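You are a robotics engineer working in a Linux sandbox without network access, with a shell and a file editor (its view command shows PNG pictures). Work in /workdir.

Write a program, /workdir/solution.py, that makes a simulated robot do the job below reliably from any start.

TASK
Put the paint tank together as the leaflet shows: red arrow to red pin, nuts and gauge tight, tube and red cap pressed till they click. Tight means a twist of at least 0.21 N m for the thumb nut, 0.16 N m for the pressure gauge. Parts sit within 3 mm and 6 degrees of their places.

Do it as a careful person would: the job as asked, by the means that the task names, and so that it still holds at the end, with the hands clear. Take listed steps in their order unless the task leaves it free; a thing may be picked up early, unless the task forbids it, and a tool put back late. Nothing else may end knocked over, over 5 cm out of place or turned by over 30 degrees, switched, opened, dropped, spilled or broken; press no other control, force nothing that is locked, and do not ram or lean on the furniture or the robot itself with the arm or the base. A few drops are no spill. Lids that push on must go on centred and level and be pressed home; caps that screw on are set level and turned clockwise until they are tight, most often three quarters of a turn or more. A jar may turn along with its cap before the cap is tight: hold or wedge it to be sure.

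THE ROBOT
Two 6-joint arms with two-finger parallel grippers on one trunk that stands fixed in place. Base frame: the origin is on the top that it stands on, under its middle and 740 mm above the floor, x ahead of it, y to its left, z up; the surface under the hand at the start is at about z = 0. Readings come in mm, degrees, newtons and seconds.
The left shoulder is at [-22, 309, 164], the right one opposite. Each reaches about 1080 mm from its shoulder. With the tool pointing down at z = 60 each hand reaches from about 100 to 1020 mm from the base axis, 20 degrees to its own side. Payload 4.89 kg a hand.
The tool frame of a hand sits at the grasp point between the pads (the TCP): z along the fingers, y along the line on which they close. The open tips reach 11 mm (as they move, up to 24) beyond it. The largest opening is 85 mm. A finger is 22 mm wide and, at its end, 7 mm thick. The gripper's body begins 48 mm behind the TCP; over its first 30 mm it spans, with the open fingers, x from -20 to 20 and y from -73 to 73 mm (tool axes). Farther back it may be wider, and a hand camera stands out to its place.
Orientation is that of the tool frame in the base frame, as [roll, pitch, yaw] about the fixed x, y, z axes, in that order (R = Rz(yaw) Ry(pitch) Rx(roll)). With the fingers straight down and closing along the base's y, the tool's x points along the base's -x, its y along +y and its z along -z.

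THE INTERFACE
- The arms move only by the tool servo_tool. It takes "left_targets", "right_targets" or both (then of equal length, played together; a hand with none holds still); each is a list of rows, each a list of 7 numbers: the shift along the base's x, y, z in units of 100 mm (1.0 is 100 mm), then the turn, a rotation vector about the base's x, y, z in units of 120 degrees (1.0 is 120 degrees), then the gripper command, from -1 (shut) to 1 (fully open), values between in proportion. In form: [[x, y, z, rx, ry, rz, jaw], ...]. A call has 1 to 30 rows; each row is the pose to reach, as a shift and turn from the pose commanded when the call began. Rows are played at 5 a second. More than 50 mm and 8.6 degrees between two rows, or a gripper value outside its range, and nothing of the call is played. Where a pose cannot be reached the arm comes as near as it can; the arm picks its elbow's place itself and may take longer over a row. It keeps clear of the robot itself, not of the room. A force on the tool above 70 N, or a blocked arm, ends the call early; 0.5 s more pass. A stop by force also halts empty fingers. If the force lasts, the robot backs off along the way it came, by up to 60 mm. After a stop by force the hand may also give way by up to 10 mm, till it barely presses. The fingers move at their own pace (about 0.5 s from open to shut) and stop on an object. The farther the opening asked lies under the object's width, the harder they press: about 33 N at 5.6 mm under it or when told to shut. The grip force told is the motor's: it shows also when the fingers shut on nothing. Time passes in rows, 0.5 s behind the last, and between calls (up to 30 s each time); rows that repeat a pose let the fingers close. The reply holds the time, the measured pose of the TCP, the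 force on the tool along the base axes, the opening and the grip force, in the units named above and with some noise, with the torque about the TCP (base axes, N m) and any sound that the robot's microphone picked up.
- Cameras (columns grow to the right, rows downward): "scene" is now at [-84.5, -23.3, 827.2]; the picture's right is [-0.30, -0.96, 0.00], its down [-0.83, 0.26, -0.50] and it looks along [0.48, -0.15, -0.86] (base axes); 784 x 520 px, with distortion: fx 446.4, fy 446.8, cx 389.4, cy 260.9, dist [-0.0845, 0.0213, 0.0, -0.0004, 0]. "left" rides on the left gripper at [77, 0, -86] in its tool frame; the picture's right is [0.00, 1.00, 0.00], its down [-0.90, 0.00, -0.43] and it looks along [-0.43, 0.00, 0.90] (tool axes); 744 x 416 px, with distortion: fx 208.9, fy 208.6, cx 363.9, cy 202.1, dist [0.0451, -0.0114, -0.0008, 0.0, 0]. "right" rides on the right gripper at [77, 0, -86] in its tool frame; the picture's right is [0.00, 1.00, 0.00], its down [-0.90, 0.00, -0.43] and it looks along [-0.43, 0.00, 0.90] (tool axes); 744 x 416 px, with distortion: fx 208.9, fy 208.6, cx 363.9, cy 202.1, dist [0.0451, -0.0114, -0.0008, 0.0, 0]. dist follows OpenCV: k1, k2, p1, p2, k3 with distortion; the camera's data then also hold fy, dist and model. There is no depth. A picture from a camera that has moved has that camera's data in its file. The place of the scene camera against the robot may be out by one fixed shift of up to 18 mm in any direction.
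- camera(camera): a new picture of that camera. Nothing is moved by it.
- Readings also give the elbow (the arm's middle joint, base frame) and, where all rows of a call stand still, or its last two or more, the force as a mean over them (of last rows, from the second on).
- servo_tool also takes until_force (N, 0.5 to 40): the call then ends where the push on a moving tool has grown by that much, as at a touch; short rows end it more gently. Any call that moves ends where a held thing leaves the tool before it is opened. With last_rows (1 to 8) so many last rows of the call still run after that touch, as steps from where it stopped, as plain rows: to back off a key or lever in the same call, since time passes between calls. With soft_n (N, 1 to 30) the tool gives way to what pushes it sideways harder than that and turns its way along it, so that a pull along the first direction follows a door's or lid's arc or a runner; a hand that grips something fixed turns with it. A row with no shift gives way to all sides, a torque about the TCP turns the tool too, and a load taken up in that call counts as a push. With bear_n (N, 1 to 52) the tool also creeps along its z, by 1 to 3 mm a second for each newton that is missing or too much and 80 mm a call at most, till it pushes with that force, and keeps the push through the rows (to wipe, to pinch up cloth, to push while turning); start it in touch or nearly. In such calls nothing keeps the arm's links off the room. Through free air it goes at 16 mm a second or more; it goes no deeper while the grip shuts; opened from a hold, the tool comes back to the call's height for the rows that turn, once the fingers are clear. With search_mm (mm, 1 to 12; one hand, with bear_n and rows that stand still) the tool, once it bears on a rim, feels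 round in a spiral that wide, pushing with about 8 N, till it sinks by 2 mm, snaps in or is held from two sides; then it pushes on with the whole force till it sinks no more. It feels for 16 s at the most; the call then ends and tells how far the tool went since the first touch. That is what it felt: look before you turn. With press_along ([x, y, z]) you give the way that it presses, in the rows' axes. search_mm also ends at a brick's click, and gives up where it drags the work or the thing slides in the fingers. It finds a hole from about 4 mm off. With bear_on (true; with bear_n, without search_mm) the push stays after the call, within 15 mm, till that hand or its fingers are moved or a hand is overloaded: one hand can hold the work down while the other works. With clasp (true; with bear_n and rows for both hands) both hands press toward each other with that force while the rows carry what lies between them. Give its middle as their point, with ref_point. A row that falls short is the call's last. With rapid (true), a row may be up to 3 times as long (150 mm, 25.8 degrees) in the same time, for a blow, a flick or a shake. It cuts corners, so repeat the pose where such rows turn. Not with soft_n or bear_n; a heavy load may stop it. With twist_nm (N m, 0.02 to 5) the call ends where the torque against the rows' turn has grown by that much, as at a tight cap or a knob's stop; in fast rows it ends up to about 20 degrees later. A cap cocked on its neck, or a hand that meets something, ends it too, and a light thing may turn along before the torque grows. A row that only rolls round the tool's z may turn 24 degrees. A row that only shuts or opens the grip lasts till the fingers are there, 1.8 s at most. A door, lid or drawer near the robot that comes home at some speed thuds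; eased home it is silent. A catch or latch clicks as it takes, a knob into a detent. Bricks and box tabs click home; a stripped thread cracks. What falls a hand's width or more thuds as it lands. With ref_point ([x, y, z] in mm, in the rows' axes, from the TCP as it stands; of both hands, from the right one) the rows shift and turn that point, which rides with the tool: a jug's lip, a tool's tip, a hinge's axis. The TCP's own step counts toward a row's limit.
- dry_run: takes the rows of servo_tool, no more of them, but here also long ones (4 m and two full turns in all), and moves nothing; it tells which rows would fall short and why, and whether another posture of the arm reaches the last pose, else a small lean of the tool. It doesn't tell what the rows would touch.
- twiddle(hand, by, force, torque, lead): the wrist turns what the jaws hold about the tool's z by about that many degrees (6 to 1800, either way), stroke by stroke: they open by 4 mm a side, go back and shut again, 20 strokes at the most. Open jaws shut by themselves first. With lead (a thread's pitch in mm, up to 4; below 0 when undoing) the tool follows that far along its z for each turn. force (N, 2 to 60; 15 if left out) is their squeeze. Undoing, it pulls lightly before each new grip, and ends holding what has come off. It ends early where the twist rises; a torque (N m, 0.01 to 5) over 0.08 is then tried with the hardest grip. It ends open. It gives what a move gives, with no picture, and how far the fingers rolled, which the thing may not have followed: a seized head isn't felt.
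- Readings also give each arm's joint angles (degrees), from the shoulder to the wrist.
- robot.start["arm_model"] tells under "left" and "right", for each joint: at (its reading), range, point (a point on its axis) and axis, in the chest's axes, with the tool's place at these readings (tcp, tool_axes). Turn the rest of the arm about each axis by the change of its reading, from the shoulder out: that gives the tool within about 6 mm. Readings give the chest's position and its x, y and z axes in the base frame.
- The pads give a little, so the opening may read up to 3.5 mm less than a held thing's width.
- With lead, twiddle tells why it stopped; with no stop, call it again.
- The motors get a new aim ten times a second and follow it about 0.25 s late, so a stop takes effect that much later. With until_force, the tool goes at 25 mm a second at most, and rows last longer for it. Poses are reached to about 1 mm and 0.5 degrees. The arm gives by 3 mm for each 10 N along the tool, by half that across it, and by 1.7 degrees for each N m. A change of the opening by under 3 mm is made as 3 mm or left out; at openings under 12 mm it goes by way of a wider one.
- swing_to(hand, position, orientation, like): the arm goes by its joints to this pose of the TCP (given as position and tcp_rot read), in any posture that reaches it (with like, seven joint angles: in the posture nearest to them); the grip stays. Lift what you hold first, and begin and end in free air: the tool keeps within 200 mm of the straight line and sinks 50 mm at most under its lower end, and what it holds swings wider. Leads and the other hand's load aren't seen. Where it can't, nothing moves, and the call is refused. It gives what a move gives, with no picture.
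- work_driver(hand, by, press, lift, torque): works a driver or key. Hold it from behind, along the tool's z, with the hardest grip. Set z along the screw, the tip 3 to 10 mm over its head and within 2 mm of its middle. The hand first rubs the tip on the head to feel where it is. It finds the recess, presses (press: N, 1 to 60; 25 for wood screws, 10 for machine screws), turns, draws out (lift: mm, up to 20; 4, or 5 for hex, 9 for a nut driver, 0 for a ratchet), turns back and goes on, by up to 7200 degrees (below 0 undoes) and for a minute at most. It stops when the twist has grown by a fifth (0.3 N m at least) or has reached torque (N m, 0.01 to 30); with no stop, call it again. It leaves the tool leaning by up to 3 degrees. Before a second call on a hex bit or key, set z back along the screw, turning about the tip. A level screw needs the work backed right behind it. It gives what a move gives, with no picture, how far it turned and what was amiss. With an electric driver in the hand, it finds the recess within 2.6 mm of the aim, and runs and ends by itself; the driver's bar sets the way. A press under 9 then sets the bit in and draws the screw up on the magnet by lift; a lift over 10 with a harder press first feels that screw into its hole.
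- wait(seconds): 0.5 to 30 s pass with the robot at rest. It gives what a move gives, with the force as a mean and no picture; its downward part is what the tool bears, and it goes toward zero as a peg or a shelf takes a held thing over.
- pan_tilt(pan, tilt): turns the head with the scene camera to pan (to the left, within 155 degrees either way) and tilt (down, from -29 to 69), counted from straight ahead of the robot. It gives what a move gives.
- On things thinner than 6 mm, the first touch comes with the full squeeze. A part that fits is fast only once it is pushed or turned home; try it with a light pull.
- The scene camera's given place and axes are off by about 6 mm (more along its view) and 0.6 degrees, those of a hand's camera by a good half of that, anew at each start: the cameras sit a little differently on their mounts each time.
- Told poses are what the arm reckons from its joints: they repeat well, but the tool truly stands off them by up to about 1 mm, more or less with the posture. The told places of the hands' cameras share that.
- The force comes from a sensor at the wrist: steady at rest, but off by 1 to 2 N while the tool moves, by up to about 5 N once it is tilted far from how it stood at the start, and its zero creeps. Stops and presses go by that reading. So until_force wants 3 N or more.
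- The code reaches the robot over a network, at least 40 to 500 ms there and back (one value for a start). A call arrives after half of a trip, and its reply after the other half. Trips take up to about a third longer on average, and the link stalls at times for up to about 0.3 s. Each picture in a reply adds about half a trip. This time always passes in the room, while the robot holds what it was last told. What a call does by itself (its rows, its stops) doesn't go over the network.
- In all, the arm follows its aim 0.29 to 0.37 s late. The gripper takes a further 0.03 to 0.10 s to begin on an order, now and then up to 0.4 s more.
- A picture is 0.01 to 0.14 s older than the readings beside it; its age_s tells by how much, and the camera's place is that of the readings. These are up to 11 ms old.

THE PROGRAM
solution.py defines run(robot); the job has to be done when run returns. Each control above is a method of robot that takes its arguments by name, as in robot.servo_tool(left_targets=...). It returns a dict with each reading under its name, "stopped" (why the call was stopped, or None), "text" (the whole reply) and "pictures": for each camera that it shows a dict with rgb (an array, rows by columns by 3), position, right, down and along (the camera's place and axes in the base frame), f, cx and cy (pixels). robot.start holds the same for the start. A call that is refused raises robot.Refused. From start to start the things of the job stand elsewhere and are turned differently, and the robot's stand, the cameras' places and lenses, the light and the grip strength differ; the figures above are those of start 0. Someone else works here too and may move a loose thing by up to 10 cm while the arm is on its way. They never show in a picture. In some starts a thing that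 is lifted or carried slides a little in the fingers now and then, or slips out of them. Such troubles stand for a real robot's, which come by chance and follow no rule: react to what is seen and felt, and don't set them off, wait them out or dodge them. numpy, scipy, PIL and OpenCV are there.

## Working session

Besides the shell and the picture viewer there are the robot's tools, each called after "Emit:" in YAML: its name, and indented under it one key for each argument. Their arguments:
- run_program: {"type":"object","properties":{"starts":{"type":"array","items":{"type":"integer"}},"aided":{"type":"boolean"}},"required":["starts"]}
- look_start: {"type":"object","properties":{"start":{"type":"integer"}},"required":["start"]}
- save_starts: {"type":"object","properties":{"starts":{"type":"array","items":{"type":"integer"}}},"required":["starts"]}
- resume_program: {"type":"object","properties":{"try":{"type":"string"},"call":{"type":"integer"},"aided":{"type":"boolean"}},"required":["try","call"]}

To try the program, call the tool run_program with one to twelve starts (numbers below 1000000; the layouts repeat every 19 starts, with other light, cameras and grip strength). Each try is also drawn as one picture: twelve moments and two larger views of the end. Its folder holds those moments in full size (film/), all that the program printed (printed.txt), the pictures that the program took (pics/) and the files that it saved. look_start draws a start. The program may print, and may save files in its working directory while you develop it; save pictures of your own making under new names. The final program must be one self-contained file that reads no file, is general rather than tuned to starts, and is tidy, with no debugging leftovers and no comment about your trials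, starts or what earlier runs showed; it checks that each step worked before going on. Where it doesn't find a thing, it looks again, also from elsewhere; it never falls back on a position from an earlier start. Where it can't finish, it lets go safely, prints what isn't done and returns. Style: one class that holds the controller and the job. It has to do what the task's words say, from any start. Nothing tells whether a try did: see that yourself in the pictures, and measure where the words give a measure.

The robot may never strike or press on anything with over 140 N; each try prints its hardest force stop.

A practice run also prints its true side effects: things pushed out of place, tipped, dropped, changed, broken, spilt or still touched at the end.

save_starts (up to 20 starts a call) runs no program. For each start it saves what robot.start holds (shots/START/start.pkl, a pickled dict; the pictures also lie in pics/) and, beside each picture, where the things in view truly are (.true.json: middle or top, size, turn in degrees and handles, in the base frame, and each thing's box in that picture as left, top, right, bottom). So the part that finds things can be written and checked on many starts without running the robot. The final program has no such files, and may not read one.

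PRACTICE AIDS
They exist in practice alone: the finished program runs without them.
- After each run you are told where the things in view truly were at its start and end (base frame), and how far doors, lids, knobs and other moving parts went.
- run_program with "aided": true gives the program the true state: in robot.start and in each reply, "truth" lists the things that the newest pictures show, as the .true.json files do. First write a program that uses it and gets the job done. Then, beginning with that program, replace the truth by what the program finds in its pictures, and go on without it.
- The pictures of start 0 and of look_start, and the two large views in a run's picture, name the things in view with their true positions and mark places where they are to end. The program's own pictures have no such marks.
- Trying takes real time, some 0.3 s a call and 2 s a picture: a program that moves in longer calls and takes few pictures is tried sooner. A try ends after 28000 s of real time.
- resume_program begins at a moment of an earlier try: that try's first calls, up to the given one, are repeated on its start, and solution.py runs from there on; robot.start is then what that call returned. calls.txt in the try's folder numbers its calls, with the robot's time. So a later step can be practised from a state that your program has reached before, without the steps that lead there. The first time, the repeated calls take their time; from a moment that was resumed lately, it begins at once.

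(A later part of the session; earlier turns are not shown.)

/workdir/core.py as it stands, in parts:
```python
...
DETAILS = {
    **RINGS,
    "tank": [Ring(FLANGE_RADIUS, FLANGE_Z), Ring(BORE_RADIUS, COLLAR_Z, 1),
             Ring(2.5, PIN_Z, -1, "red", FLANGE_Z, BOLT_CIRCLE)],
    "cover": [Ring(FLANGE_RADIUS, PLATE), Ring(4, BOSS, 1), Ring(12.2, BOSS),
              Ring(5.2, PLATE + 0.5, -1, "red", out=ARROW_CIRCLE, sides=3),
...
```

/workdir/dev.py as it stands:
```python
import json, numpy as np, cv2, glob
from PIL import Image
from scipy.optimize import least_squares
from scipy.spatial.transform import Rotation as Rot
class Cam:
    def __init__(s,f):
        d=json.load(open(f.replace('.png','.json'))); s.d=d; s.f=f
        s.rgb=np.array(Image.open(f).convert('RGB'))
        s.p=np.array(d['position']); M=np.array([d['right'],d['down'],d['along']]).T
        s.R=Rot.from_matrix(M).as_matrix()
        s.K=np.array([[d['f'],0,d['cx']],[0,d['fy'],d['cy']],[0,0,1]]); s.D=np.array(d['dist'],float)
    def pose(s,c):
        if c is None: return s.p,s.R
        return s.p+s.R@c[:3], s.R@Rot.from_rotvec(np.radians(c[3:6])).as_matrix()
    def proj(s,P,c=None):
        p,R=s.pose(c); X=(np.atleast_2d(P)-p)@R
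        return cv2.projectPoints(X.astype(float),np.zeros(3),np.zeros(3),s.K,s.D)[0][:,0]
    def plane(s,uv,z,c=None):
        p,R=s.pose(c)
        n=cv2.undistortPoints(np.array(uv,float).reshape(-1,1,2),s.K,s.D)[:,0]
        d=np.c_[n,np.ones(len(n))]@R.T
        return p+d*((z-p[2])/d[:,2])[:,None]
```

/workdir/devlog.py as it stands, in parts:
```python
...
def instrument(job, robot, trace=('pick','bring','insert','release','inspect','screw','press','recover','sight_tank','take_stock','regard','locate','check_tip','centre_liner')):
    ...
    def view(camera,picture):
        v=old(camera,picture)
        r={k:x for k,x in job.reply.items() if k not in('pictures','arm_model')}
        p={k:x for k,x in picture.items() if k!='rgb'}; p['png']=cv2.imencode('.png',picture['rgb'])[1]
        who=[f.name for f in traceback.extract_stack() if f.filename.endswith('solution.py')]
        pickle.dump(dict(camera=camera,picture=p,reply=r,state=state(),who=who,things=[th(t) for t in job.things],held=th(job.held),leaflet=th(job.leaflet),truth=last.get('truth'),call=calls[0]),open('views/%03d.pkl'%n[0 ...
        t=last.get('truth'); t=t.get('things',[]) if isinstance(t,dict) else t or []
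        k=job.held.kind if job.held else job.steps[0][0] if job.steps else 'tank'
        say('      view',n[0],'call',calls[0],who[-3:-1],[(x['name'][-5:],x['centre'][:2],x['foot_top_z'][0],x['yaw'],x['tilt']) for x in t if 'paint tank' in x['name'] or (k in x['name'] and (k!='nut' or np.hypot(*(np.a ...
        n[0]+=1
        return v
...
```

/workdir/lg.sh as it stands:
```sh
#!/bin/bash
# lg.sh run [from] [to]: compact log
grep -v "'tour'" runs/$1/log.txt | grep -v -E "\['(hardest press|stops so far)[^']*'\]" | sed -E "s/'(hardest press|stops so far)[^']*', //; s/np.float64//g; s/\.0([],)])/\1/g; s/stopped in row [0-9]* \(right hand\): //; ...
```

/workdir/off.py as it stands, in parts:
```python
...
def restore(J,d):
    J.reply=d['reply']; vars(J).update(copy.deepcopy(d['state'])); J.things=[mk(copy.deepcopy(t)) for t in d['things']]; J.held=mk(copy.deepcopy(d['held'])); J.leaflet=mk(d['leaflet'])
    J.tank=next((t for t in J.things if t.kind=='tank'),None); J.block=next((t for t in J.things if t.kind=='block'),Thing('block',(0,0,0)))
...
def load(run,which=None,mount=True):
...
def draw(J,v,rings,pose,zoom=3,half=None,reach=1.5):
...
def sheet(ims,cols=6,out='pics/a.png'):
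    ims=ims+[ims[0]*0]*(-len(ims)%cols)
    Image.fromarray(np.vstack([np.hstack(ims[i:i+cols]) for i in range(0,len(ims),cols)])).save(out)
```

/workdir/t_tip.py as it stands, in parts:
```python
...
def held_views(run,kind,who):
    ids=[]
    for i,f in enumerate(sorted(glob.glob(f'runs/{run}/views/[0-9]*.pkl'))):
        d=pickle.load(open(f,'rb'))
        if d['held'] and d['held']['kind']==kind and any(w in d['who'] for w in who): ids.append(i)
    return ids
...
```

View /workdir/runs/024_start29/film.png

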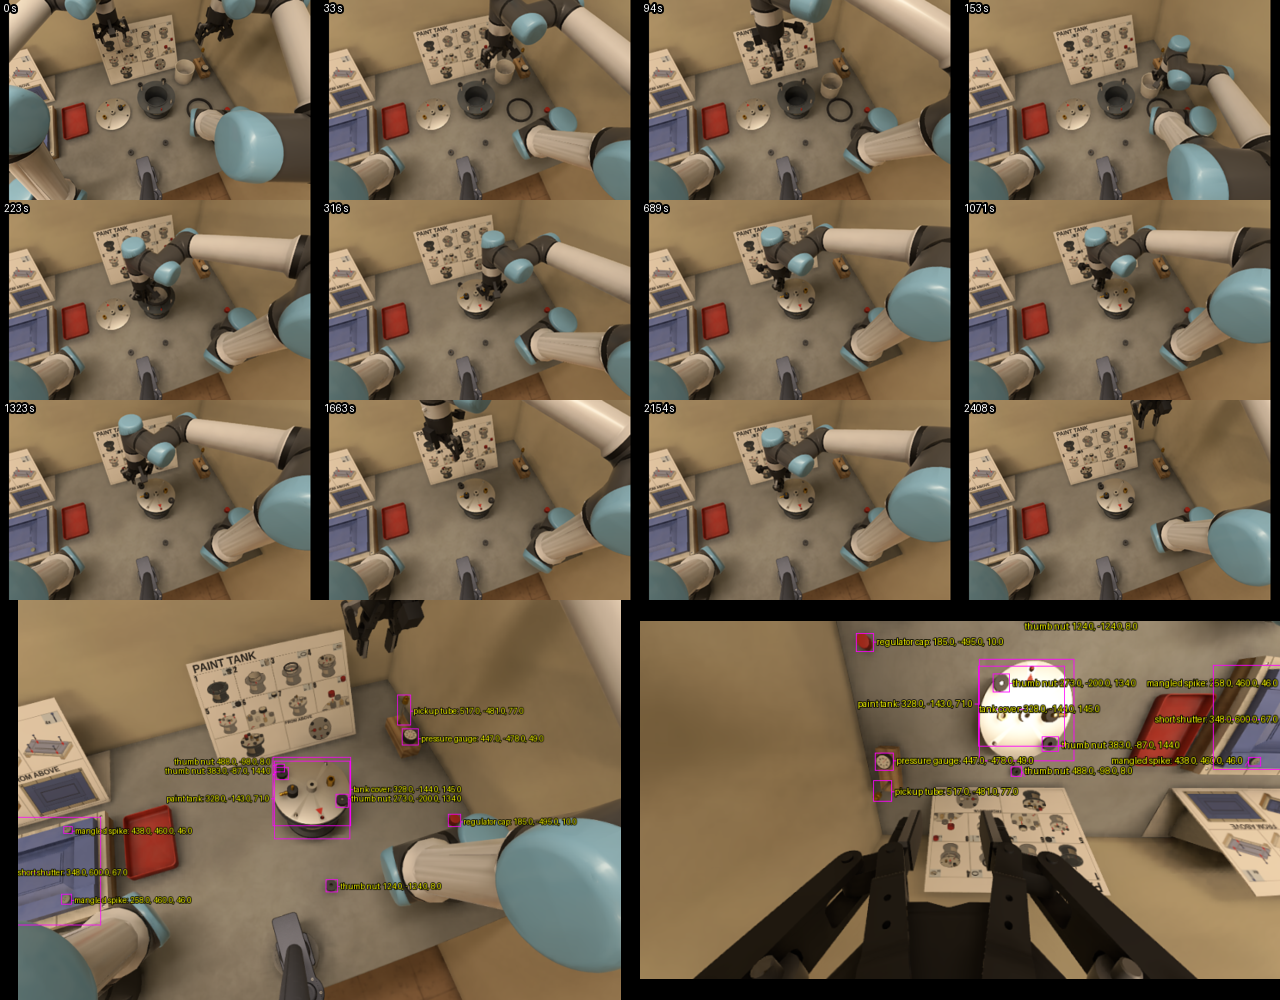

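```bash
cd /workdir; cat > tr.py <<'E'
import sys,pickle,glob
# tr.py run name[,name] from to : truth over time
run,names=sys.argv[1],sys.argv[2].split(','); a,b=(int(x) for x in (sys.argv[3:5] or (0,999)))
prev=None
for i,f in enumerate(sorted(glob.glob(f'runs/{run}/views/[0-9]*.pkl'))):
    if not a<=i<=b: continue
    d=pickle.load(open(f,'rb')); t=d['truth']; t=t.get('things',[]) if isinstance(t,dict) else t or []
    s=[(x['name'][-6:],x['centre'][:2],x['foot_top_z'],x['yaw'],x['tilt']) for x in t if any(n in x['name'] for n in names) and (x['foot_top_z'][1]>100 or 'nut' not in x['name'])]
    if s and s!=prev: print(i,'c%d'%d['call'],d['who'][-2],str(s).replace('.0','').replace("'",''))
    prev=s or prev
E
python tr.py 024_start29 cover,nut,gasket 36 60; echo; python tr.py 024_start30 cover,nut,gasket 25 999 | head -40; echo; grep -h twiddle runs/024_start{28,36,37}/log.txt | grep rose | cut -c1-110
```

```text
36 c132 insert [(gasket, [327, -145], [112, 120], -32, 0), ( cover, [328, -145], [165, 206], -90, 0)]
37 c141 inspect [(gasket, [327, -145], [112, 120], -32, 0), ( cover, [328, -144], [120, 160], -90, 0)]
40 c154 sight_tank [(gasket, [327, -145], [112, 120], -32, 0), ( cover, [328, -144], [120, 160], -90, 0), (mb nut, [401, -154], [264, 280], 80, 0)]
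41 c157 insert [(gasket, [327, -145], [112, 120], -32, 0), ( cover, [328, -144], [120, 160], -90, 0), (mb nut, [272, -199], [166, 182], 80, 0)]
42 c167 inspect [(gasket, [327, -145], [112, 120], -32, 0), ( cover, [328, -144], [120, 160], -90, 0), (mb nut, [272, -201], [133, 149], 80, 0)]
43 c177 inspect [(gasket, [327, -145], [112, 120], -32, 0), ( cover, [326, -146], [114, 181], -90, 6), (mb nut, [271, -200], [126, 142], -33, 0)]
46 c190 sight_tank [(gasket, [327, -145], [112, 120], -32, 0), ( cover, [326, -146], [114, 181], -90, 6), (mb nut, [368, -122], [274, 290], 114, 1), (mb nut, [271, -200], [126, 142], -33, 0)]
47 c193 sight_tank [(gasket, [327, -145], [112, 120], -32, 0), ( cover, [326, -146], [114, 181], -90, 6), (mb nut, [368, -123], [332, 349], 114, 0), (mb nut, [271, -200], [126, 142], -33, 0)]
48 c196 sight_tank [(gasket, [327, -145], [112, 120], -32, 0), ( cover, [326, -146], [114, 181], -90, 6), (mb nut, [408, -101], [393, 409], 114, 0), (mb nut, [271, -200], [126, 142], -33, 0)]
49 c199 insert [(gasket, [327, -145], [112, 120], -32, 0), ( cover, [326, -146], [114, 181], -90, 6), (mb nut, [383, -87], [167, 183], 114, 0), (mb nut, [271, -200], [126, 142], -33, 0)]
50 c209 inspect [(gasket, [327, -145], [112, 120], -32, 0), ( cover, [327, -145], [114, 178], -90, 5), (mb nut, [383, -90], [138, 157], 115, 5), (mb nut, [271, -200], [126, 142], -32, 0)]
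51 c224 look_from [(gasket, [327, -145], [112, 120], -33, 0), ( cover, [327, -145], [116, 174], -91, 4), (mb nut, [383, -90], [136, 154], 131, 4), (mb nut, [271, -200], [126, 142], -19, 0)]
60 c266 look_from [(gasket, [327, -145], [112, 120], -33, 0), ( cover, [327, -146], [116, 174], -91, 4), (mb nut, [384, -90], [135, 153], 123, 4), (mb nut, [271, -200], [126, 142], -16, 0)]

25 c97 look_from [(gasket, [328, -445], [112, 120], 59, 0), ( cover, [429, -231], [0, 40], -92, 0)]
33 c124 pick [( cover, [393, -182], [0, 40], -91, 0)]
34 c130 look_from [(gasket, [328, -445], [112, 120], 59, 0), ( cover, [393, -182], [0, 40], -91, 0)]
42 c157 pick [( cover, [393, -182], [0, 40], -91, 0)]
44 c165 pick [( cover, [393, -183], [48, 88], -91, 0)]
45 c168 sight_tank [(gasket, [328, -445], [112, 120], 59, 0), ( cover, [520, -486], [236, 277], -90, 0)]
46 c171 insert [( cover, [330, -445], [166, 207], -90, 0)]
47 c179 inspect [( cover, [329, -445], [120, 160], -90, 0)]
50 c192 sight_tank [( cover, [329, -445], [120, 160], -90, 0), (mb nut, [382, -497], [264, 280], 163, 1)]
51 c195 insert [( cover, [329, -445], [120, 160], -90, 0), (mb nut, [274, -501], [166, 182], 163, 1)]
52 c204 inspect [( cover, [329, -445], [120, 160], -90, 0), (mb nut, [272, -501], [133, 149], 163, 0)]
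53 c214 inspect [( cover, [327, -446], [113, 184], -90, 7), (mb nut, [272, -500], [125, 141], 10, 0)]
54 c222 look_from [( cover, [309, -446], [113, 182], -104, 7), (mb nut, [241, -485], [125, 141], -5, 0)]
63 c258 look_from [( cover, [309, -446], [113, 182], -105, 6), (mb nut, [241, -485], [125, 141], -1, 0)]
68 c275 look_from [( cover, [310, -446], [117, 168], -105, 2), (mb nut, [241, -485], [125, 141], -2, 0)]
69 c278 look_from [( cover, [309, -447], [113, 182], -105, 6), (mb nut, [241, -485], [125, 141], -2, 0)]
73 c295 sight_tank [( cover, [309, -447], [113, 182], -105, 6), (mb nut, [241, -485], [125, 141], -2, 0), (mb nut, [424, -476], [247, 263], 64, 0)]
74 c298 sight_tank [( cover, [309, -447], [113, 182], -105, 6), (mb nut, [241, -485], [125, 141], -2, 0), (mb nut, [444, -483], [301, 317], 64, 0)]
75 c301 sight_tank [( cover, [309, -447], [113, 182], -105, 6), (mb nut, [241, -485], [125, 141], -2, 0), (mb nut, [502, -501], [343, 359], 57, 0)]
76 c304 sight_tank [( cover, [309, -447], [113, 182], -105, 6), (mb nut, [241, -485], [125, 141], -2, 0), (mb nut, [349, -651], [219, 235], 57, 0)]
77 c307 sight_tank [( cover, [309, -447], [113, 182], -105, 6), (mb nut, [241, -485], [125, 141], -2, 0), (mb nut, [468, -290], [219, 235], 57, 0)]
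78 c311 sight_tank [( cover, [309, -447], [113, 182], -105, 6), (mb nut, [241, -485], [125, 141], -2, 0), (mb nut, [429, -433], [247, 263], 82, 0)]
79 c314 sight_tank [( cover, [309, -447], [113, 182], -105, 6), (mb nut, [241, -485], [125, 141], -2, 0), (mb nut, [448, -431], [302, 318], 82, 0)]
80 c317 sight_tank [( cover, [309, -447], [113, 182], -105, 6), (mb nut, [241, -485], [125, 141], -2, 0), (mb nut, [510, -424], [343, 359], 82, 0)]
81 c320 sight_tank [( cover, [309, -447], [113, 182], -105, 6), (mb nut, [241, -485], [125, 141], -2, 0), (mb nut, [435, -624], [219, 235], 82, 0)]
82 c323 sight_tank [( cover, [309, -447], [113, 182], -105, 6), (mb nut, [241, -485], [125, 141], -2, 0), (mb nut, [390, -247], [219, 235], 82, 0)]
83 c327 sight_tank [( cover, [309, -447], [113, 182], -105, 6), (mb nut, [241, -485], [125, 141], -2, 0), (mb nut, [414, -393], [247, 263], 107, 0)]
84 c330 sight_tank [( cover, [309, -447], [113, 182], -105, 6), (mb nut, [241, -485], [125, 141], -2, 0), (mb nut, [432, -384], [300, 317], 107, 0)]
85 c333 sight_tank [( cover, [309, -447], [113, 182], -105, 6), (mb nut, [241, -485], [125, 141], -2, 0), (mb nut, [483, -350], [343, 359], 107, 0)]
86 c336 sight_tank [( cover, [309, -447], [113, 182], -105, 6), (mb nut, [241, -485], [125, 141], -2, 0), (mb nut, [502, -563], [221, 237], 105, 0)]
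87 c339 sight_tank [( cover, [309, -447], [113, 182], -105, 6), (mb nut, [241, -485], [125, 141], -2, 0), (mb nut, [303, -240], [223, 240], 104, 1)]

      call 149 twiddle 388.5 [271.0, -200.3, 151.6] F [-0.2, -0.2, 0.1] w 40.3 ['fingers rolled: 228.0', 'stro
      call 221 twiddle 652.7 [383.5, -88.4, 153.3] F [0.0, 0.4, 0.1] w 40.8 ['fingers rolled: 181.0', 'strokes
      call 256 twiddle 847.1 [382.9, -200.6, 151.3] F [-0.2, 0.0, 0.2] w 40.3 ['fingers rolled: 203.0', 'strok
      call 292 twiddle 1054.5 [269.6, -89.4, 153.2] F [-0.1, -0.1, 0.2] w 40.3 ['fingers rolled: 228.0', 'stro
      call 324 twiddle 1167.5 [325.9, -192.7, 177.5] F [-0.4, -0.1, 0.2] w 61.1 ['fingers rolled: 1016.0', 'st
      call 137 twiddle 381.2 [271.3, -200.6, 151.2] F [-0.4, 0.6, -0.2] w 40.1 ['fingers rolled: 226.0', 'stro
      call 173 twiddle 585.2 [384.5, -90.1, 151.4] F [-0.4, 0.8, 0.0] w 41.5 ['fingers rolled: 201.0', 'stroke
      call 207 twiddle 785.9 [383.3, -202.2, 151.7] F [-0.9, 0.3, 0.2] w 40.5 ['fingers rolled: 201.0', 'strok
      call 241 twiddle 988.0 [271.5, -89.7, 155.0] F [-0.2, 0.3, 0.4] w 41.5 ['fingers rolled: 206.0', 'stroke
      call 274 twiddle 1120.0 [326.3, -193.7, 178.8] F [0.0, 0.6, 0.4] w 61.2 ['fingers rolled: 8.0', 'strokes
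      call 173 twiddle 486.1 [271.5, -201.1, 151.9] F [-0.5, 1.1, -1.4] w 40.8 ['fingers rolled: 237.0', 'stro
      call 207 twiddle 693.6 [383.3, -89.1, 151.2] F [0.2, 0.1, -0.5] w 40.4 ['fingers rolled: 226.0', 'stroke
      call 243 twiddle 909.2 [382.9, -202.1, 153.9] F [0.2, 0.5, -0.4] w 40.8 ['fingers rolled: 226.0', 'strok
      call 278 twiddle 1123.3 [271.1, -89.7, 151.0] F [0.8, 0.0, -1.6] w 41.5 ['fingers rolled: 251.0', 'strok
      call 310 twiddle 1244.7 [325.8, -194.8, 179.0] F [0.6, -0.3, -1.2] w 61.6 ['fingers rolled: 1024.0', 'st
```

```bash
cd /workdir; for s in 28 36 37; do echo == $s; python tr.py 024_start$s cover,gasket | grep -E "\[1[12][0-9], 1[5-9]" | cut -c1-140 | head -14; done; python tr.py 019_start3 cover | tail -8; grep -h twiddle runs/024_start30/log.txt runs/024_start28/log.txt | cut -c1-150 | head -8; sed -n 1,30p runs/024_start30/calls.txt | cut -c1-100 | tail -3; grep -n -A3 "call 216" runs/024_start30/log.txt | cut -c1-400
```

```text
== 28
29 c118 inspect [(gasket, [329, -145], [112, 120], -140, 0), ( cover, [328, -145], [120, 160], -90, 0)]
34 c144 inspect [(gasket, [328, -145], [112, 120], -140, 0), ( cover, [328, -145], [120, 160], -90, 0)]
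35 c154 inspect [(gasket, [328, -145], [112, 121], -140, 0), ( cover, [327, -145], [117, 169], -90, 3)]
49 c216 inspect [(gasket, [328, -145], [112, 121], -140, 0), ( cover, [327, -145], [117, 169], -90, 2)]
50 c226 inspect [(gasket, [328, -145], [112, 120], -140, 0), ( cover, [327, -145], [120, 160], -90, 0)]
55 c251 inspect [(gasket, [328, -145], [112, 120], -140, 0), ( cover, [327, -144], [120, 160], -90, 0)]
56 c261 inspect [(gasket, [328, -145], [112, 120], -140, 0), ( cover, [327, -145], [120, 160], -90, 0)]
61 c287 inspect [(gasket, [327, -145], [112, 120], -140, 0), ( cover, [327, -145], [120, 160], -90, 0)]
62 c297 inspect [(gasket, [327, -145], [112, 120], -139, 0), ( cover, [326, -145], [120, 160], -90, 0)]
67 c321 inspect [(gasket, [327, -145], [112, 120], -140, 0), ( cover, [326, -145], [120, 160], -90, 0)]
68 c329 inspect [(gasket, [326, -146], [112, 120], -140, 0), ( cover, [326, -145], [120, 160], -90, 0)]
== 36
28 c108 inspect [(gasket, [329, -145], [112, 120], -138, 0), ( cover, [328, -146], [120, 160], -90, 0)]
34 c142 inspect [(gasket, [328, -145], [112, 121], -138, 0), ( cover, [327, -146], [118, 165], -90, 1)]
40 c178 inspect [(gasket, [328, -145], [112, 120], -138, 0), ( cover, [327, -146], [120, 160], -90, 0)]
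58 c279 inspect [(gasket, [327, -146], [112, 120], -138, 0), ( cover, [326, -146], [120, 160], -90, 0)]
== 37
37 c142 inspect [(gasket, [329, -145], [112, 120], -16, 0), ( cover, [328, -146], [120, 160], -90, 0)]
43 c178 inspect [(gasket, [328, -146], [112, 120], -16, 0), ( cover, [327, -147], [117, 171], -90, 3)]
48 c202 inspect [(gasket, [328, -145], [112, 121], -16, 0), ( cover, [327, -147], [117, 169], -90, 3)]
49 c212 inspect [(gasket, [328, -145], [112, 120], -16, 0), ( cover, [328, -146], [120, 160], -90, 0)]
54 c238 inspect [(gasket, [328, -146], [112, 120], -16, 0), ( cover, [328, -146], [120, 160], -91, 0)]
55 c248 inspect [(gasket, [328, -146], [112, 120], -16, 0), ( cover, [327, -146], [120, 160], -91, 0)]
60 c273 inspect [(gasket, [328, -146], [112, 120], -16, 0), ( cover, [327, -147], [120, 160], -91, 0)]
61 c283 inspect [(gasket, [327, -146], [112, 120], -16, 0), ( cover, [327, -147], [120, 160], -90, 0)]
67 c315 inspect [(gasket, [327, -147], [112, 120], -16, 0), ( cover, [326, -147], [120, 160], -91, 0)]
26 c99 regard [( cover, [328, -145], [165, 207], -90, 0)]
27 c108 inspect [( cover, [328, -145], [120, 160], -90, 0)]
42 c176 inspect [( cover, [327, -146], [118, 168], -90, 2)]
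47 c201 inspect [( cover, [327, -146], [118, 167], -90, 2)]
48 c211 inspect [( cover, [328, -146], [120, 160], -90, 0)]
63 c272 inspect [( cover, [328, -146], [120, 160], -91, 0)]
80 c354 inspect [( cover, [328, -146], [120, 160], -90, 0)]
95 c420 inspect [( cover, [327, -147], [120, 160], -91, 0)]
      call 207 twiddle 404.9 [272.5, -501.1, 154.5] F [0.4, 0.1, -0.6] w 40.4 ['fingers rolled: 1050.0', 'strokes: 7']
      call 208 twiddle 468.1 [272.5, -500.8, 151.4] F [-0.1, -0.2, -0.3] w 40.4 ['fingers rolled: 900.0', 'strokes: 6']
      call 209 twiddle 525.7 [271.9, -501.2, 150.2] F [0.2, 0.4, -0.3] w 39.6 ['fingers rolled: 324.0', 'strokes: 7', 'stopped: the twist at the wrist
      call 147 twiddle 293.1 [270.9, -200.3, 156.4] F [0.1, -0.2, -0.1] w 41.1 ['fingers rolled: 1050.0', 'strokes: 7']
      call 148 twiddle 354.1 [270.8, -201.0, 153.0] F [0.1, -0.1, 0.5] w 41.6 ['fingers rolled: 900.0', 'strokes: 6']
      call 149 twiddle 388.5 [271.0, -200.3, 151.6] F [-0.2, -0.2, 0.1] w 40.3 ['fingers rolled: 228.0', 'strokes: 4', 'stopped: the twist at the wris
      call 219 twiddle 560.2 [383.2, -88.6, 157.6] F [-0.3, -0.4, -0.1] w 41.1 ['fingers rolled: 1050.0', 'strokes: 7']
      call 220 twiddle 619.4 [383.2, -88.2, 154.1] F [-0.4, -0.3, 0.5] w 40.8 ['fingers rolled: 900.0', 'strokes: 6']
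28 44.2 s camera
29 61.1 s servo_tool
30 63.0 s servo_tool
132:      call 216 servo_tool 536.5 [309.7, -313.1, 123.8] F [1.3, -0.3, -0.1] w 54.8 ['stopped in row 11 (right hand): the force on the tool passed its limit at 163 N (the readings are from after the stop)']
133-   !! pick Setback('the arm was stopped: stopped in row 11 (right hand): the force on the tool passed its limit at 163 N (the readings are from after the stop); the commanded pose is now the measured one')
134:recover [0.0] call 216 t 536
135-      view 54 call 222 ['tour', 'look_from'] [(' tank', [310.0, -445.0], 0.0, -105.0, 0)]
136-      view 55 call 225 ['tour', 'look_from'] [(' tank', [310.0, -445.0], 0.0, -105.0, 0)]
137-      view 56 call 228 ['tour', 'look_from'] [(' tank', [310.0, -445.0], 0.0, -105.0, 0)]
```

```bash
cd /workdir; python - <<'E'
from off import *
J,V=load('runs/024_start29',[42,43,46,50])
ims=[]
for v in V:
    restore(J,v.d); ims.append(cv2.resize(draw(J,v,DETAILS['cover'][:1],(328,-144,120,180,0,0)),None,fx=1.3,fy=1.3))
sheet(ims,4)
E
```

```text
(no output)
```

View /workdir/pics/a.png

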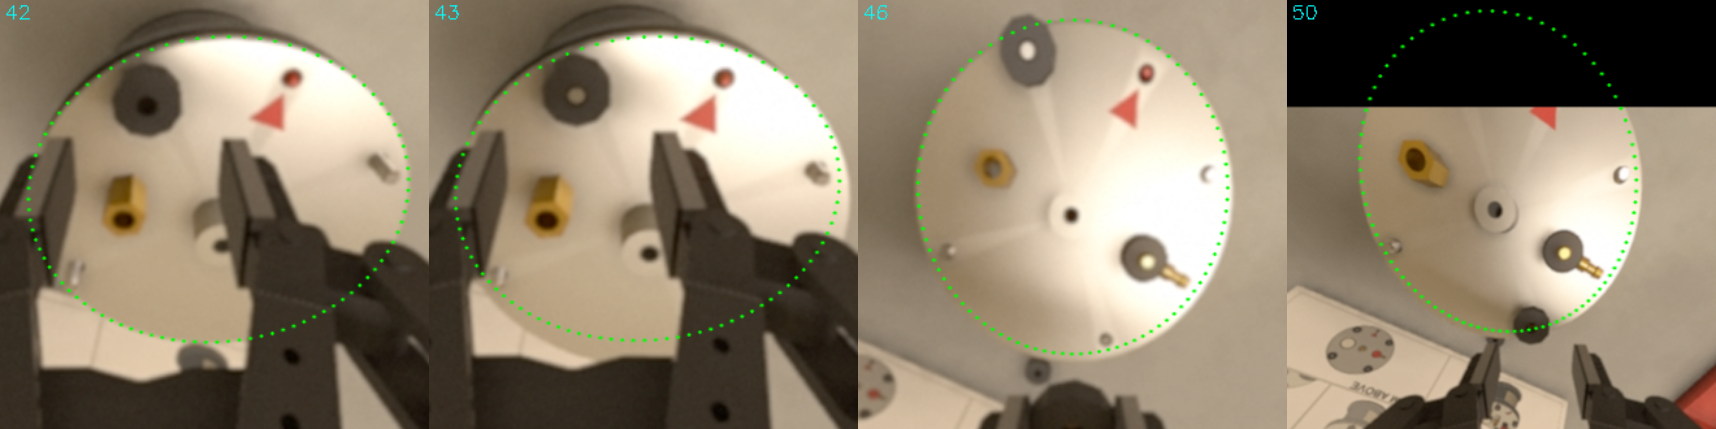

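```bash
cd /workdir; ./lg.sh 024_start31 26 62 200; python tr.py 024_start31 gasket,liner 22 48
```

```text
 locate tank True [ 328.6 -144.3 0. ] -180.4
 inspect [ 329.4 -143.6 12. -180.4 -0. -0.2] off [0.8 0.6]
pick [gasket, (0, 0)] call 88 t 168
 locate gasket True [ 235.2 -372.1 0. ] 0.0
 regard [ 235.2 -372.1 0. ] -> [ 0.7 1.1 1. 0. -0.1 -0. ]
 call 98 181.6 [270.6, -319, 74.8] F [0.2, 0.5, -0.5] w 0.0 [the held thing left the tool]
 !! pick Setback(the gasket has left the fingers)
recover [0] call 98 t 182
take_stock [] call 127 t 226
 [(tank, 328, -145), (liner, 328, -145), (cover, 433, 76), (gasket, 239, -371), (tube, 528, -476), (gauge, 460, -492), (nut, 261, 112), (nut, 309, 123), (nut, 202, 7), (nut, 165, 126), (cap, 324, -508
pick [gasket, (0, 0)] call 127 t 226
 locate gasket True [ 239.3 -370.8 0. ] 0.0
 regard [ 239.3 -370.8 0. ] -> [ 1.9 -0.1 1.1 0. -0.1 0. ]
 regard [ 241.8 -370.9 48.9] -> [-0.2 0.2 -0.7 0. 0.1 0.1]
 hold lean -10 w 12.0 [-20.6 -29.3 151.1 114. 84.1 35.3]
 view 39 call 142 [bring, sight_tank] [(asket, [494, -348], 203, -11, 13) (T, [328, -145], 0, -90, 0)]
 regard [ 486. -351.4 231.3] -> [0. 0. 0. 0. 0. 0.]
 locate tank True [ 328.4 -144.2 0. ] 180.2
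insert [(0, 0), (113.86039212273508)] call 143 t 260
 view 40 call 145 [insert] [(asket, [336, -141], 139, -11, 13) (T, [328, -145], 0, -90, 0)]
 regard [ 327.9 -144.4 166.8] -> [0. 0. 0. 0. 0. 0.]
 call 147 266.4 [306.3, -86.2, 158.8] F [0.5, 0, -0.8] w 10.0 [TOUCH]
 view 41 call 150 [insert] [(asket, [337, -142], 131, -11, 11) (T, [328, -145], 0, -90, 0)]
 regard [ 327.9 -144.4 146.9] -> [0. 0. 0. 0. 0. 0.]
 call 152 272.9 [307.2, -84.7, 156.6] F [0.4, -0.3, -0.5] w 10.0 [TOUCH]
 view 42 call 155 [insert] [(asket, [338, -141], 133, -11, 11) (T, [328, -145], 0, -90, 0)]
 regard [ 329.1 -143.2 147.5] -> [0. 0. 0. 0. 0. 0.]
 call 157 279.5 [305.6, -84.7, 156.1] F [0.4, 0.3, -0.3] w 10.0 [TOUCH]
 view 43 call 160 [insert] [(asket, [336, -142], 132, -11, 11) (T, [328, -145], 0, -90, 0)]
 regard [ 327.6 -143.6 147.2] -> [0. 0. 0. 0. 0. 0.]
 call 162 286.0 [304.6, -86.4, 155.8] F [0.3, 0.3, -0.7] w 10.0 [TOUCH]
 view 44 call 165 [insert] [(asket, [335, -142], 133, -11, 11) (T, [328, -145], 0, -90, 0)]
 regard [ 326.5 -144.4 147.2] -> [0. 0. 0. 0. 0. 0.]
 call 167 292.8 [305.3, -87.2, 155.3] F [0, 0.8, -0.6] w 10.0 [TOUCH]
 view 45 call 170 [insert] [(asket, [336, -144], 134, -11, 12) (T, [328, -145], 0, -90, 0)]
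 regard [ 327.6 -145.8 147.2] -> [0. 0. 0. 0. 0. 0.]
 call 172 299.4 [306.7, -86.7, 155.4] F [0.5, 0.3, -0.3] w 10.0 [TOUCH]
22 c73 pick [( liner, [448, -240], [48, 151], -84, 0), (gasket, [234, -373], [0, 8], -101, 0)]
23 c76 sight_tank [( liner, [404, -277], [146, 248], -67, 0), (gasket, [234, -373], [0, 8], -101, 0)]
24 c79 insert [( liner, [328, -145], [165, 269], -67, 0), (gasket, [234, -373], [0, 8], -101, 0)]
25 c88 inspect [( liner, [329, -144], [12, 114], -67, 0), (gasket, [234, -373], [0, 8], -101, 0)]
27 c97 pick [( liner, [329, -144], [12, 114], -67, 0), (gasket, [235, -372], [0, 8], -101, 0)]
28 c104 look_from [( liner, [329, -144], [12, 114], -67, 0), (gasket, [238, -372], [0, 8], -99, 0)]
37 c136 pick [( liner, [329, -144], [12, 114], -67, 0), (gasket, [240, -372], [0, 8], -98, 0)]
38 c139 pick [( liner, [329, -144], [12, 114], -67, 0), (gasket, [241, -372], [48, 56], -98, 0)]
39 c142 sight_tank [( liner, [329, -144], [12, 114], -67, 0), (gasket, [494, -348], [203, 245], -11, 13)]
40 c145 insert [( liner, [329, -144], [12, 114], -67, 0), (gasket, [336, -141], [139, 181], -11, 13)]
41 c150 insert [( liner, [329, -144], [12, 114], -67, 0), (gasket, [337, -142], [131, 174], -11, 11)]
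42 c155 insert [( liner, [329, -144], [12, 114], -67, 0), (gasket, [338, -141], [133, 175], -11, 11)]
43 c160 insert [( liner, [329, -144], [12, 114], -67, 0), (gasket, [336, -142], [132, 175], -11, 11)]
44 c165 insert [( liner, [329, -144], [12, 114], -67, 0), (gasket, [335, -142], [133, 175], -11, 11)]
45 c170 insert [( liner, [329, -144], [12, 114], -67, 0), (gasket, [336, -144], [134, 176], -11, 12)]
46 c175 insert [( liner, [329, -144], [12, 114], -67, 0), (gasket, [337, -143], [134, 176], -11, 12)]
47 c180 insert [( liner, [329, -144], [12, 114], -67, 0), (gasket, [337, -142], [133, 176], -11, 11)]
48 c185 insert [( liner, [329, -144], [12, 114], -67, 0), (gasket, [337, -140], [133, 175], -11, 11)]
```

```bash
cd /workdir
cp -r src src_ctx6; for s in 28 36 37; do echo == $s; python tr.py 024_start$s liner,"paint tank" | awk 'length>70' | cut -c1-130 | tail -7; done; python - <<'E'
import pickle,glob
d=pickle.load(open(sorted(glob.glob('runs/024_start28/views/[0-9]*.pkl'))[-1],'rb'))
print(d['reply'].keys()); t=d['truth']; t=t.get('things') if isinstance(t,dict) else t
for x in t: print({k:v for k,v in x.items() if k not in('box',)})
E
grep -n "twiddle" dev.py lib.py | head; cat fake.py | head -70
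```

```text
== 28
34 c144 inspect [( liner, [326, -146], [12, 114], -19, 0), (t tank, [328, -145], [0, 141], -90, 0)]
35 c154 inspect [( liner, [326, -146], [12, 114], -19, 0), (t tank, [327, -145], [0, 141], -90, 0)]
50 c226 inspect [( liner, [326, -146], [12, 114], -18, 0), (t tank, [327, -145], [0, 141], -90, 0)]
56 c261 inspect [( liner, [326, -146], [12, 114], -19, 0), (t tank, [327, -145], [0, 141], -90, 0)]
61 c287 inspect [( liner, [325, -146], [12, 114], -18, 0), (t tank, [327, -145], [0, 141], -90, 0)]
62 c297 inspect [( liner, [325, -146], [12, 114], -18, 0), (t tank, [326, -145], [0, 141], -90, 0)]
68 c329 inspect [( liner, [324, -146], [12, 114], -18, 0), (t tank, [326, -145], [0, 141], -90, 0)]
== 36
16 c55 inspect [( liner, [328, -145], [12, 114], -14, 0), (t tank, [328, -145], [0, 141], -90, 0)]
34 c142 inspect [( liner, [327, -145], [12, 114], -15, 0), (t tank, [327, -145], [0, 141], -90, 0)]
39 c168 inspect [( liner, [327, -145], [12, 114], -15, 0), (t tank, [327, -145], [0, 141], -91, 0)]
51 c236 inspect [( liner, [327, -145], [12, 114], -15, 0), (t tank, [327, -145], [0, 141], -90, 0)]
52 c246 inspect [( liner, [327, -145], [12, 114], -14, 0), (t tank, [327, -145], [0, 141], -90, 0)]
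57 c270 inspect [( liner, [327, -145], [12, 114], -15, 0), (t tank, [327, -145], [0, 141], -90, 0)]
58 c279 inspect [( liner, [326, -146], [12, 114], -15, 0), (t tank, [326, -146], [0, 141], -90, 0)]
== 37
49 c212 inspect [( liner, [328, -145], [12, 114], -20, 0), (t tank, [328, -145], [0, 141], -90, 0)]
55 c248 inspect [( liner, [328, -145], [12, 114], -21, 0), (t tank, [327, -146], [0, 141], -91, 0)]
60 c273 inspect [( liner, [327, -145], [12, 114], -20, 0), (t tank, [327, -146], [0, 141], -90, 0)]
61 c283 inspect [( liner, [327, -146], [12, 114], -20, 0), (t tank, [327, -146], [0, 141], -90, 0)]
66 c307 inspect [( liner, [327, -146], [12, 114], -20, 0), (t tank, [326, -146], [0, 141], -90, 0)]
67 c315 inspect [( liner, [327, -146], [12, 114], -21, 0), (t tank, [326, -146], [0, 141], -90, 0)]
76 c363 sight_tank [( liner, [327, -146], [12, 114], -21, 0), (t tank, [326, -146], [0, 141], -90, 0)]
dict_keys(['stopped', 'text', 'time_s', 'left_position', 'left_tcp_rot', 'left_ft_force', 'left_mean force', 'left_wrist_torque', 'left_grip_width', 'left_grip_force', 'left_joint angles', 'left_elbow', 'right_position', 'right_tcp_rot', 'right_ft_force', 'right_mean force', 'right_wrist_torque', 'right_grip_width', 'right_grip_force', 'right_joint angles', 'right_elbow', 'chest position', 'chest axes', 'head pan, tilt', 'truth'])
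{'name': 'tank liner', 'centre': [324.0, -146.0, 63.0], 'size': [107.0, 107.0, 102.0], 'yaw': -18.0, 'tilt': 0, 'foot_top_z': [12.0, 114.0]}
{'name': 'rubber gasket', 'centre': [326.0, -146.0, 116.0], 'size': [140.0, 140.0, 8.0], 'yaw': -140.0, 'tilt': 0, 'foot_top_z': [112.0, 120.0]}
{'name': 'tank cover', 'centre': [326.0, -145.0, 140.0], 'size': [184.0, 184.0, 40.0], 'yaw': -90.0, 'tilt': 0, 'foot_top_z': [120.0, 160.0]}
{'name': 'thumb nut', 'centre': [382.0, -90.0, 134.0], 'size': [28.0, 27.0, 16.0], 'yaw': -109.0, 'tilt': 0, 'foot_top_z': [126.0, 142.0]}
{'name': 'thumb nut', 'centre': [382.0, -201.0, 134.0], 'size': [28.0, 27.0, 16.0], 'yaw': -5.0, 'tilt': 0, 'foot_top_z': [126.0, 142.0]}
{'name': 'thumb nut', 'centre': [270.0, -201.0, 134.0], 'size': [28.0, 27.0, 16.0], 'yaw': 12.0, 'tilt': 0, 'foot_top_z': [126.0, 142.0]}
{'name': 'thumb nut', 'centre': [270.0, -89.0, 134.0], 'size': [28.0, 27.0, 16.0], 'yaw': -170.0, 'tilt': 0, 'foot_top_z': [126.0, 142.0]}
{'name': 'pressure gauge', 'centre': [326.0, -192.0, 157.0], 'size': [42.0, 42.0, 37.0], 'yaw': -149.0, 'tilt': 0, 'foot_top_z': [138.0, 175.0]}
{'name': 'pickup tube', 'centre': [326.0, -145.0, 97.0], 'size': [18.0, 18.0, 146.0], 'yaw': 66.0, 'tilt': 0, 'foot_top_z': [24.0, 170.0]}
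{'name': 'regulator cap', 'centre': [326.0, -99.0, 159.0], 'size': [28.0, 28.0, 20.0], 'yaw': -97.0, 'tilt': 0, 'foot_top_z': [149.0, 169.0]}
{'name': 'paint tank', 'centre': [326.0, -145.0, 71.0], 'size': [184.0, 184.0, 141.0], 'yaw': -90.0, 'tilt': 0, 'foot_top_z': [0.0, 141.0]}
{'name': 'leaflet', 'centre': [642.0, -133.0, 133.0], 'size': [420.0, 193.0, 265.0], 'yaw': -89.0, 'tilt': 0, 'foot_top_z': [0.0, 265.0]}
{'name': 'mangled spike', 'centre': [438.0, 460.0, 46.0], 'size': [19.0, 19.0, 82.0], 'yaw': -90.0, 'tilt': 0, 'foot_top_z': [5.0, 87.0]}
{'name': 'mangled spike', 'centre': [258.0, 460.0, 46.0], 'size': [19.0, 19.0, 82.0], 'yaw': -90.0, 'tilt': 0, 'foot_top_z': [5.0, 87.0]}
{'name': 'short shutter', 'centre': [348.0, 600.0, 67.0], 'size': [400.0, 220.0, 21.0], 'yaw': -90.0, 'tilt': 0, 'foot_top_z': [56.0, 77.0]}
{'name': 'fitting block', 'centre': [470.0, -443.0, 20.0], 'size': [56.0, 130.0, 40.0], 'yaw': -104.0, 'tilt': 0, 'foot_top_z': [0.0, 40.0]}
"""kinematic stand-in: runs the job's planning on true layouts, no vision"""
from off import *
import time,sys
names={'tank':'paint tank','liner':'liner','gasket':'gasket','cover':'cover','nut':'nut','gauge':'gauge','tube':'tube','cap':'cap','block':'block'}
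class Fake(PaintTankJob):
    def put(s,p,R):
        q=s.solve(p[None],R[None])[0]; h=s.hand
        if np.isnan(q).any(): s.notes.append('IK'); q=s.posture()
        s.reply[h+'_position']=p; s.reply[h+'_tcp_rot']=Rotation.from_matrix(R).as_euler('xyz',degrees=True); s.reply[h+'_joint angles']=np.insert(q,2,0)
    def play(s,shifts,turns,**o):
        p,R=s.pose(); s.rows+=len(shifts)+4
        for a,b in zip(shifts,turns): s.put(p+a,Rotation.from_rotvec(b,degrees=True).as_matrix()@R)
        s.reply[s.hand+'_grip_width']=GRIPS[s.held.kind].width if s.held else s.opening
        return True
    def grips(s,item): return True
    def call(s,c,**k): s.reply['text']='rose to the torque'; s.snapped=True
    def look(s,c=None): s.snapped=True; p,R=s.pose(); return NS(origin=p+R@(77,0,-86),light=None)
    def locate(s,item,v,span): return True
    def measure(s,item,v,g,sl): return np.array(g[0],float) if item is s.held else np.r_[g[0][:2],SEATS[item.kind].home,g[0][3:]]
    def take_stock(s,v): pass
    def sample(s,im,px): return np.zeros(px.shape[:-1])
    def project(s,v,p): return p[...,:2]
    def search(s,*a): return []
def world(n,moved=None):
    J=Fake(NS(start=pickle.load(open(f'shots/{n}/start.pkl','rb')),Refused=Exception)); T=truth(n); J.notes=[]; J.rows=0
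    if n==13: T.append(dict(name='cap',centre=[111,-614,10],foot_top_z=[0,20],yaw=0))
    J.things=[Thing(k,(*t['centre'][:2],t['foot_top_z'][0]),t['yaw']-90) for k in names for t in T if names[k] in t['name'] and 'scrap' not in t['name']]
    J.tank=J.things[0]; J.wall=J.tank.place[1]-411; J.block=J.things[-1]; J.place_block()
    l=[t for t in T if t['name']=='leaflet' and t['centre'][1]<150][0]; J.leaflet=Thing('leaflet',np.r_[l['centre'][:2],0]-polar(96.5,l['yaw']+90),l['yaw']+90)
    J.hand='left'; J.put(J.base['left']*(1,1,0)+(330,0,450),tool_axes(0)); J.hand='right'
    return J
def one(n,J=None):
    J=J or world(n); t0=time.time(); line='%2d'%n
    v=J.tour(); line+=' views %d'%len(v)
    ch=J.choose_hold; last={}
    pk=J.pick
    def pick(item,spot,*a):
        last['p']=item.place.copy(); last['m']=ch(item,spot)[0]; return pk(item,spot,*a)
    J.pick=pick
    while J.steps:
        k,spot=J.steps[0]
        try:
            J.do_step(k,spot); line+=' %s %.0f/%+.0f'%(k[:3],last['m'],np.degrees(np.arcsin(-J.hold[1][2,0])))+('!%s'%last['p'][:2].astype(int) if last['m']<2 else '')
        except Setback as e:
            import traceback
            line+=' <<%s %s m%.0f %s: %s>>'%(k,last['p'][:2].astype(int),last['m'],[f.name for f in traceback.extract_tb(e.__traceback__)][2:-2],e)
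            it=J.held or next((t for t in J.loose(k) if apart(t.place,last['p'])<1),None)
            if it:
                if J.held: J.things.append(it); J.held=None
                it.spot,it.pose=spot,np.r_[J.on_tank(spot,SEATS[k].home),J.tank.yaw,0,0]
            J.put(J.tank.place+(45,0,330),tool_axes(0))
        J.steps.pop(0)
    try: J.park()
    except Setback as e: line+=' park!'
    return line+' %s rows %d cpu %.0f'%(set(J.notes) or '',J.rows,time.time()-t0)
if __name__=='__main__':
    from multiprocessing import Pool
    with Pool(2) as p:
        for l in p.imap(one,[int(a) for a in sys.argv[1:]] or range(19)): print(l,flush=True)
```

```bash
cd /workdir; python brief.py 024_start28 024_start36 024_start37 | cut -c1-200; cat t_bias.py | head -40; python - <<'E'
import pickle,glob,numpy as np
# measured liner offset against the truth, all aided runs
for run in sorted(glob.glob('runs/02[234]_*')):
    L=open(run+'/log.txt').read().split('\n'); out=[]
    for i,l in enumerate(L):
        if l.startswith("inspect ['liner'"):
            v=[x for x in L[i:i+8] if 'view' in x][-1]; m=[x for x in L[i:i+8] if x.startswith('   inspect')]
            t=eval(v[v.index('] [')+2:]); t={x[0].strip():np.array(x[1]) for x in t}
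            if m and 'liner' in t and 'tank' in t: out.append('%s true %s'%(m[0].split('off')[1],t['liner']-t['tank']))
    print(run[5:],' | '.join(out))
E
```

```text
== 024_start28

liner c28 lean-1 w3.6 foot32.2 z11.7 off [ 2.5 -0.1] CENTRE z12.7 off [ 0.1 -0.5]
gasket c65 R(-0.7 0.9 1.3) lean-0 w12.0 foot120.3 z113.1 off [ 0.4 -0.2]
cover c91 R(0.0 -0.5 2.0) lean-0 w23.9. foot121.7 z120.6 off [0. 0.1]
nut c118 lean-10 w27.6. foot132.9 z132.5 off [ 0.1 -0.5] tw1050 tw900 tw228T [no cover] z124. off [-0. -0.4]
nut c154 !!(the fingers missed the nut)
nut c190 lean0 w27.6. foot133.9 [no cover] z133.1 off [ 0.2 -0.9] tw1050 tw900 tw181T z126.5 off [ 0.1 -0.1]
nut c226 lean-0 w27.3. foot133.2 z134.2 off [ 0.1 -0.4] tw1050 tw900 tw203T z127.1 off [ 0.1 -0.6]
nut c261 lean5 w26.8. foot133.3 z132.7 off [-0.1 0.4] tw1050 tw900 tw228T z125.2 off [-0. 0.6]
gauge c297 lean-15 w42.1. foot141.8 z142.2 off [-0. -0.] tw1016T z138. off [-0. 0.1]
tube c329 R(0.2 -1.7 -0.0) lean20 w17.7 tip (([-0.9, 0. , 0. ]), (2.33), (1.01), [(0.81), (1.02)]). foot47.2 z24.9 off [ 0. -0.]. <heard: snap c366>
cap c367 lean-35 w27.6 R(-0.0 0.0 -5.5) foot145.9 z147.4 off [-0. 0.1]. <heard: snap c399>
== 024_start36

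liner c28 R(-1.4 0.7 0.5) lean-0 w4.8 foot31.2 z12.5 off [-0.3 -0.4]
gasket c55 lean-0 w11.6 foot118.6 z112.3 off [ 0.8 -0. ]
cover c81 R(0.0 -1.1 1.4) lean-0 w24.1. foot121. z120.1 off [ 0. -0.]
nut c108 lean-10 w27.9. foot133.3 z132.4 off [0.1 0.8] tw1050 tw900 tw226T z124.8 off [-0. 0.7]
nut c142 lean-0 w27.9. foot133.3 [no cover] z134.9 off [ 0.3 -0.1] tw1050 tw900 tw201T z127. off [0. 0.1]
nut c178 lean0 w27.2. foot133.4 z133.4 off [0. 0.2] tw1050 tw900 tw201T z125.7 off [0. 0.]
nut c212 lean0 w27.5. foot133.3 z133.5 off [0.1 1.2] tw1050 tw900 tw206T z126.1 off [0. 1.2]
gauge c246 lean-20 w41.5. foot142.8 z141.4 off [0.1 0.1] tw1050 tw8T z137.5 off [0.1 0.3]
tube c279 lean20 w18.0 tip (([-0.6, -0.3, 0. ]), (2.44), (1.00), [(0.86), (0.94)]) foot32.3 z24.7 off [-0.1 0.2]. <heard: snap c316>
cap c317 lean-25 w27.5 R(0.0 0.0 -1.6). foot146.8 z146.7 off [-0.1 0.7]. <heard: snap c349>
== 024_start37

liner c28 R(-1.8 -0.6 0.6) lean-0 w3.1 foot31.5 z12.4 off [ 0.3 -0.2]
gasket c55 lean-5 w12.0 foot119.2 z112.3 off [ 0.7 -0.5]
cover c81 [no cover] !!(the cover is not where it was)
cover c114 lean-0 w24.0. foot120.7 z120.2 off [-0. 0.]
nut c142 lean-5 w27.6. foot134. z133.1 off [0.1 0.6] tw1050 tw900 tw237T [no cover] z124.8 off [-0. 0.8]
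nut c178 lean-0 w27.6. foot133.5 [no cover] z132.4 off [-0.1 0.4] tw1050 tw900 tw226T z125.6 off [0. 1.3]
nut c212 lean0 w26.8 R(0.0 -0.0 2.6). foot132.7 z133.9 off [0. 1.] tw1050 tw900 tw226T z126.8 off [0.1 0.7]
nut c248 lean-5 w27.6. foot133.6 z132.4 off [-0.1 1.2] tw1050 tw900 tw251T z125. off [-0.1 1.1]
gauge c283 lean-15 w42.0. foot142.2 z141.4 off [0.2 0.4] tw1024T z137.4 off [0.2 0.5]
tube c315 lean-15 w18.0 R(0.0 -0.0 -2.2) tip (([0. , 0.3, 0. ]), (2.86), (0.95), [(0.98), (1.05)]). foot47.9 z24.9 off [0. 0.]. <heard: snap c349>
cap c350 lean-35 w27.6 R(0.0 -0.0 -10.1). foot148.3 z147.5 off [-0.1 0.2]. <heard: snap c379>
from t_tip import *
import re,sys
np.set_printoptions(precision=2,suppress=True,linewidth=200)
NAME={'tank':'paint tank'}
for run in sys.argv[1:]:
    rows=[]; L=open(f'runs/{run}/log.txt').read().split('\n'); n=None
    for l in L:
        if l.strip().startswith('view'): n=int(l.split()[1])
        m=re.match(r'\s+locate (\w+) True \[(.*)\]',l)
        if m:
            d=pickle.load(open(f'runs/{run}/views/%03d.pkl'%n,'rb')); p=np.array(m.group(2).split(),float); v=NS(d=d)
            t=[x for x in tr(v,NAME.get(m.group(1),m.group(1))) if apart(x['centre'],p)<6]
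            if not t: continue
            R=Rotation.from_euler('xyz',d['reply']['right_tcp_rot'],degrees=True).as_matrix()
            rows.append((p[:2]-t[0]['centre'][:2],R,p,np.linalg.norm(np.array(d['picture']['position'])-p),m.group(1),d['state']['mount']['right']))
    E=np.concatenate([r[0] for r in rows]); A=np.vstack([np.c_[np.eye(2),r[1][:2,:2]] for r in rows])
    x=np.linalg.lstsq(A,E,rcond=None)[0]
    print(run,len(rows),'world',x[:2],'tool',x[2:],'rms %.2f'%np.std(E-A@x),'mount',rows[-1][5])
022_start23 
022_start24 
022_start32 
022_start33 
022_start34 
022_start35 
023_start19 
023_start20 
023_start21 
023_start22 
023_start25 
023_start26 
023_start27 
023_start51  [-0.8  2. ] true [ 0. -2.]
024_start28  [ 2.5 -0.1] true [-1. -1.]
024_start29 
024_start30 
024_start31 
024_start36 
024_start37 
```

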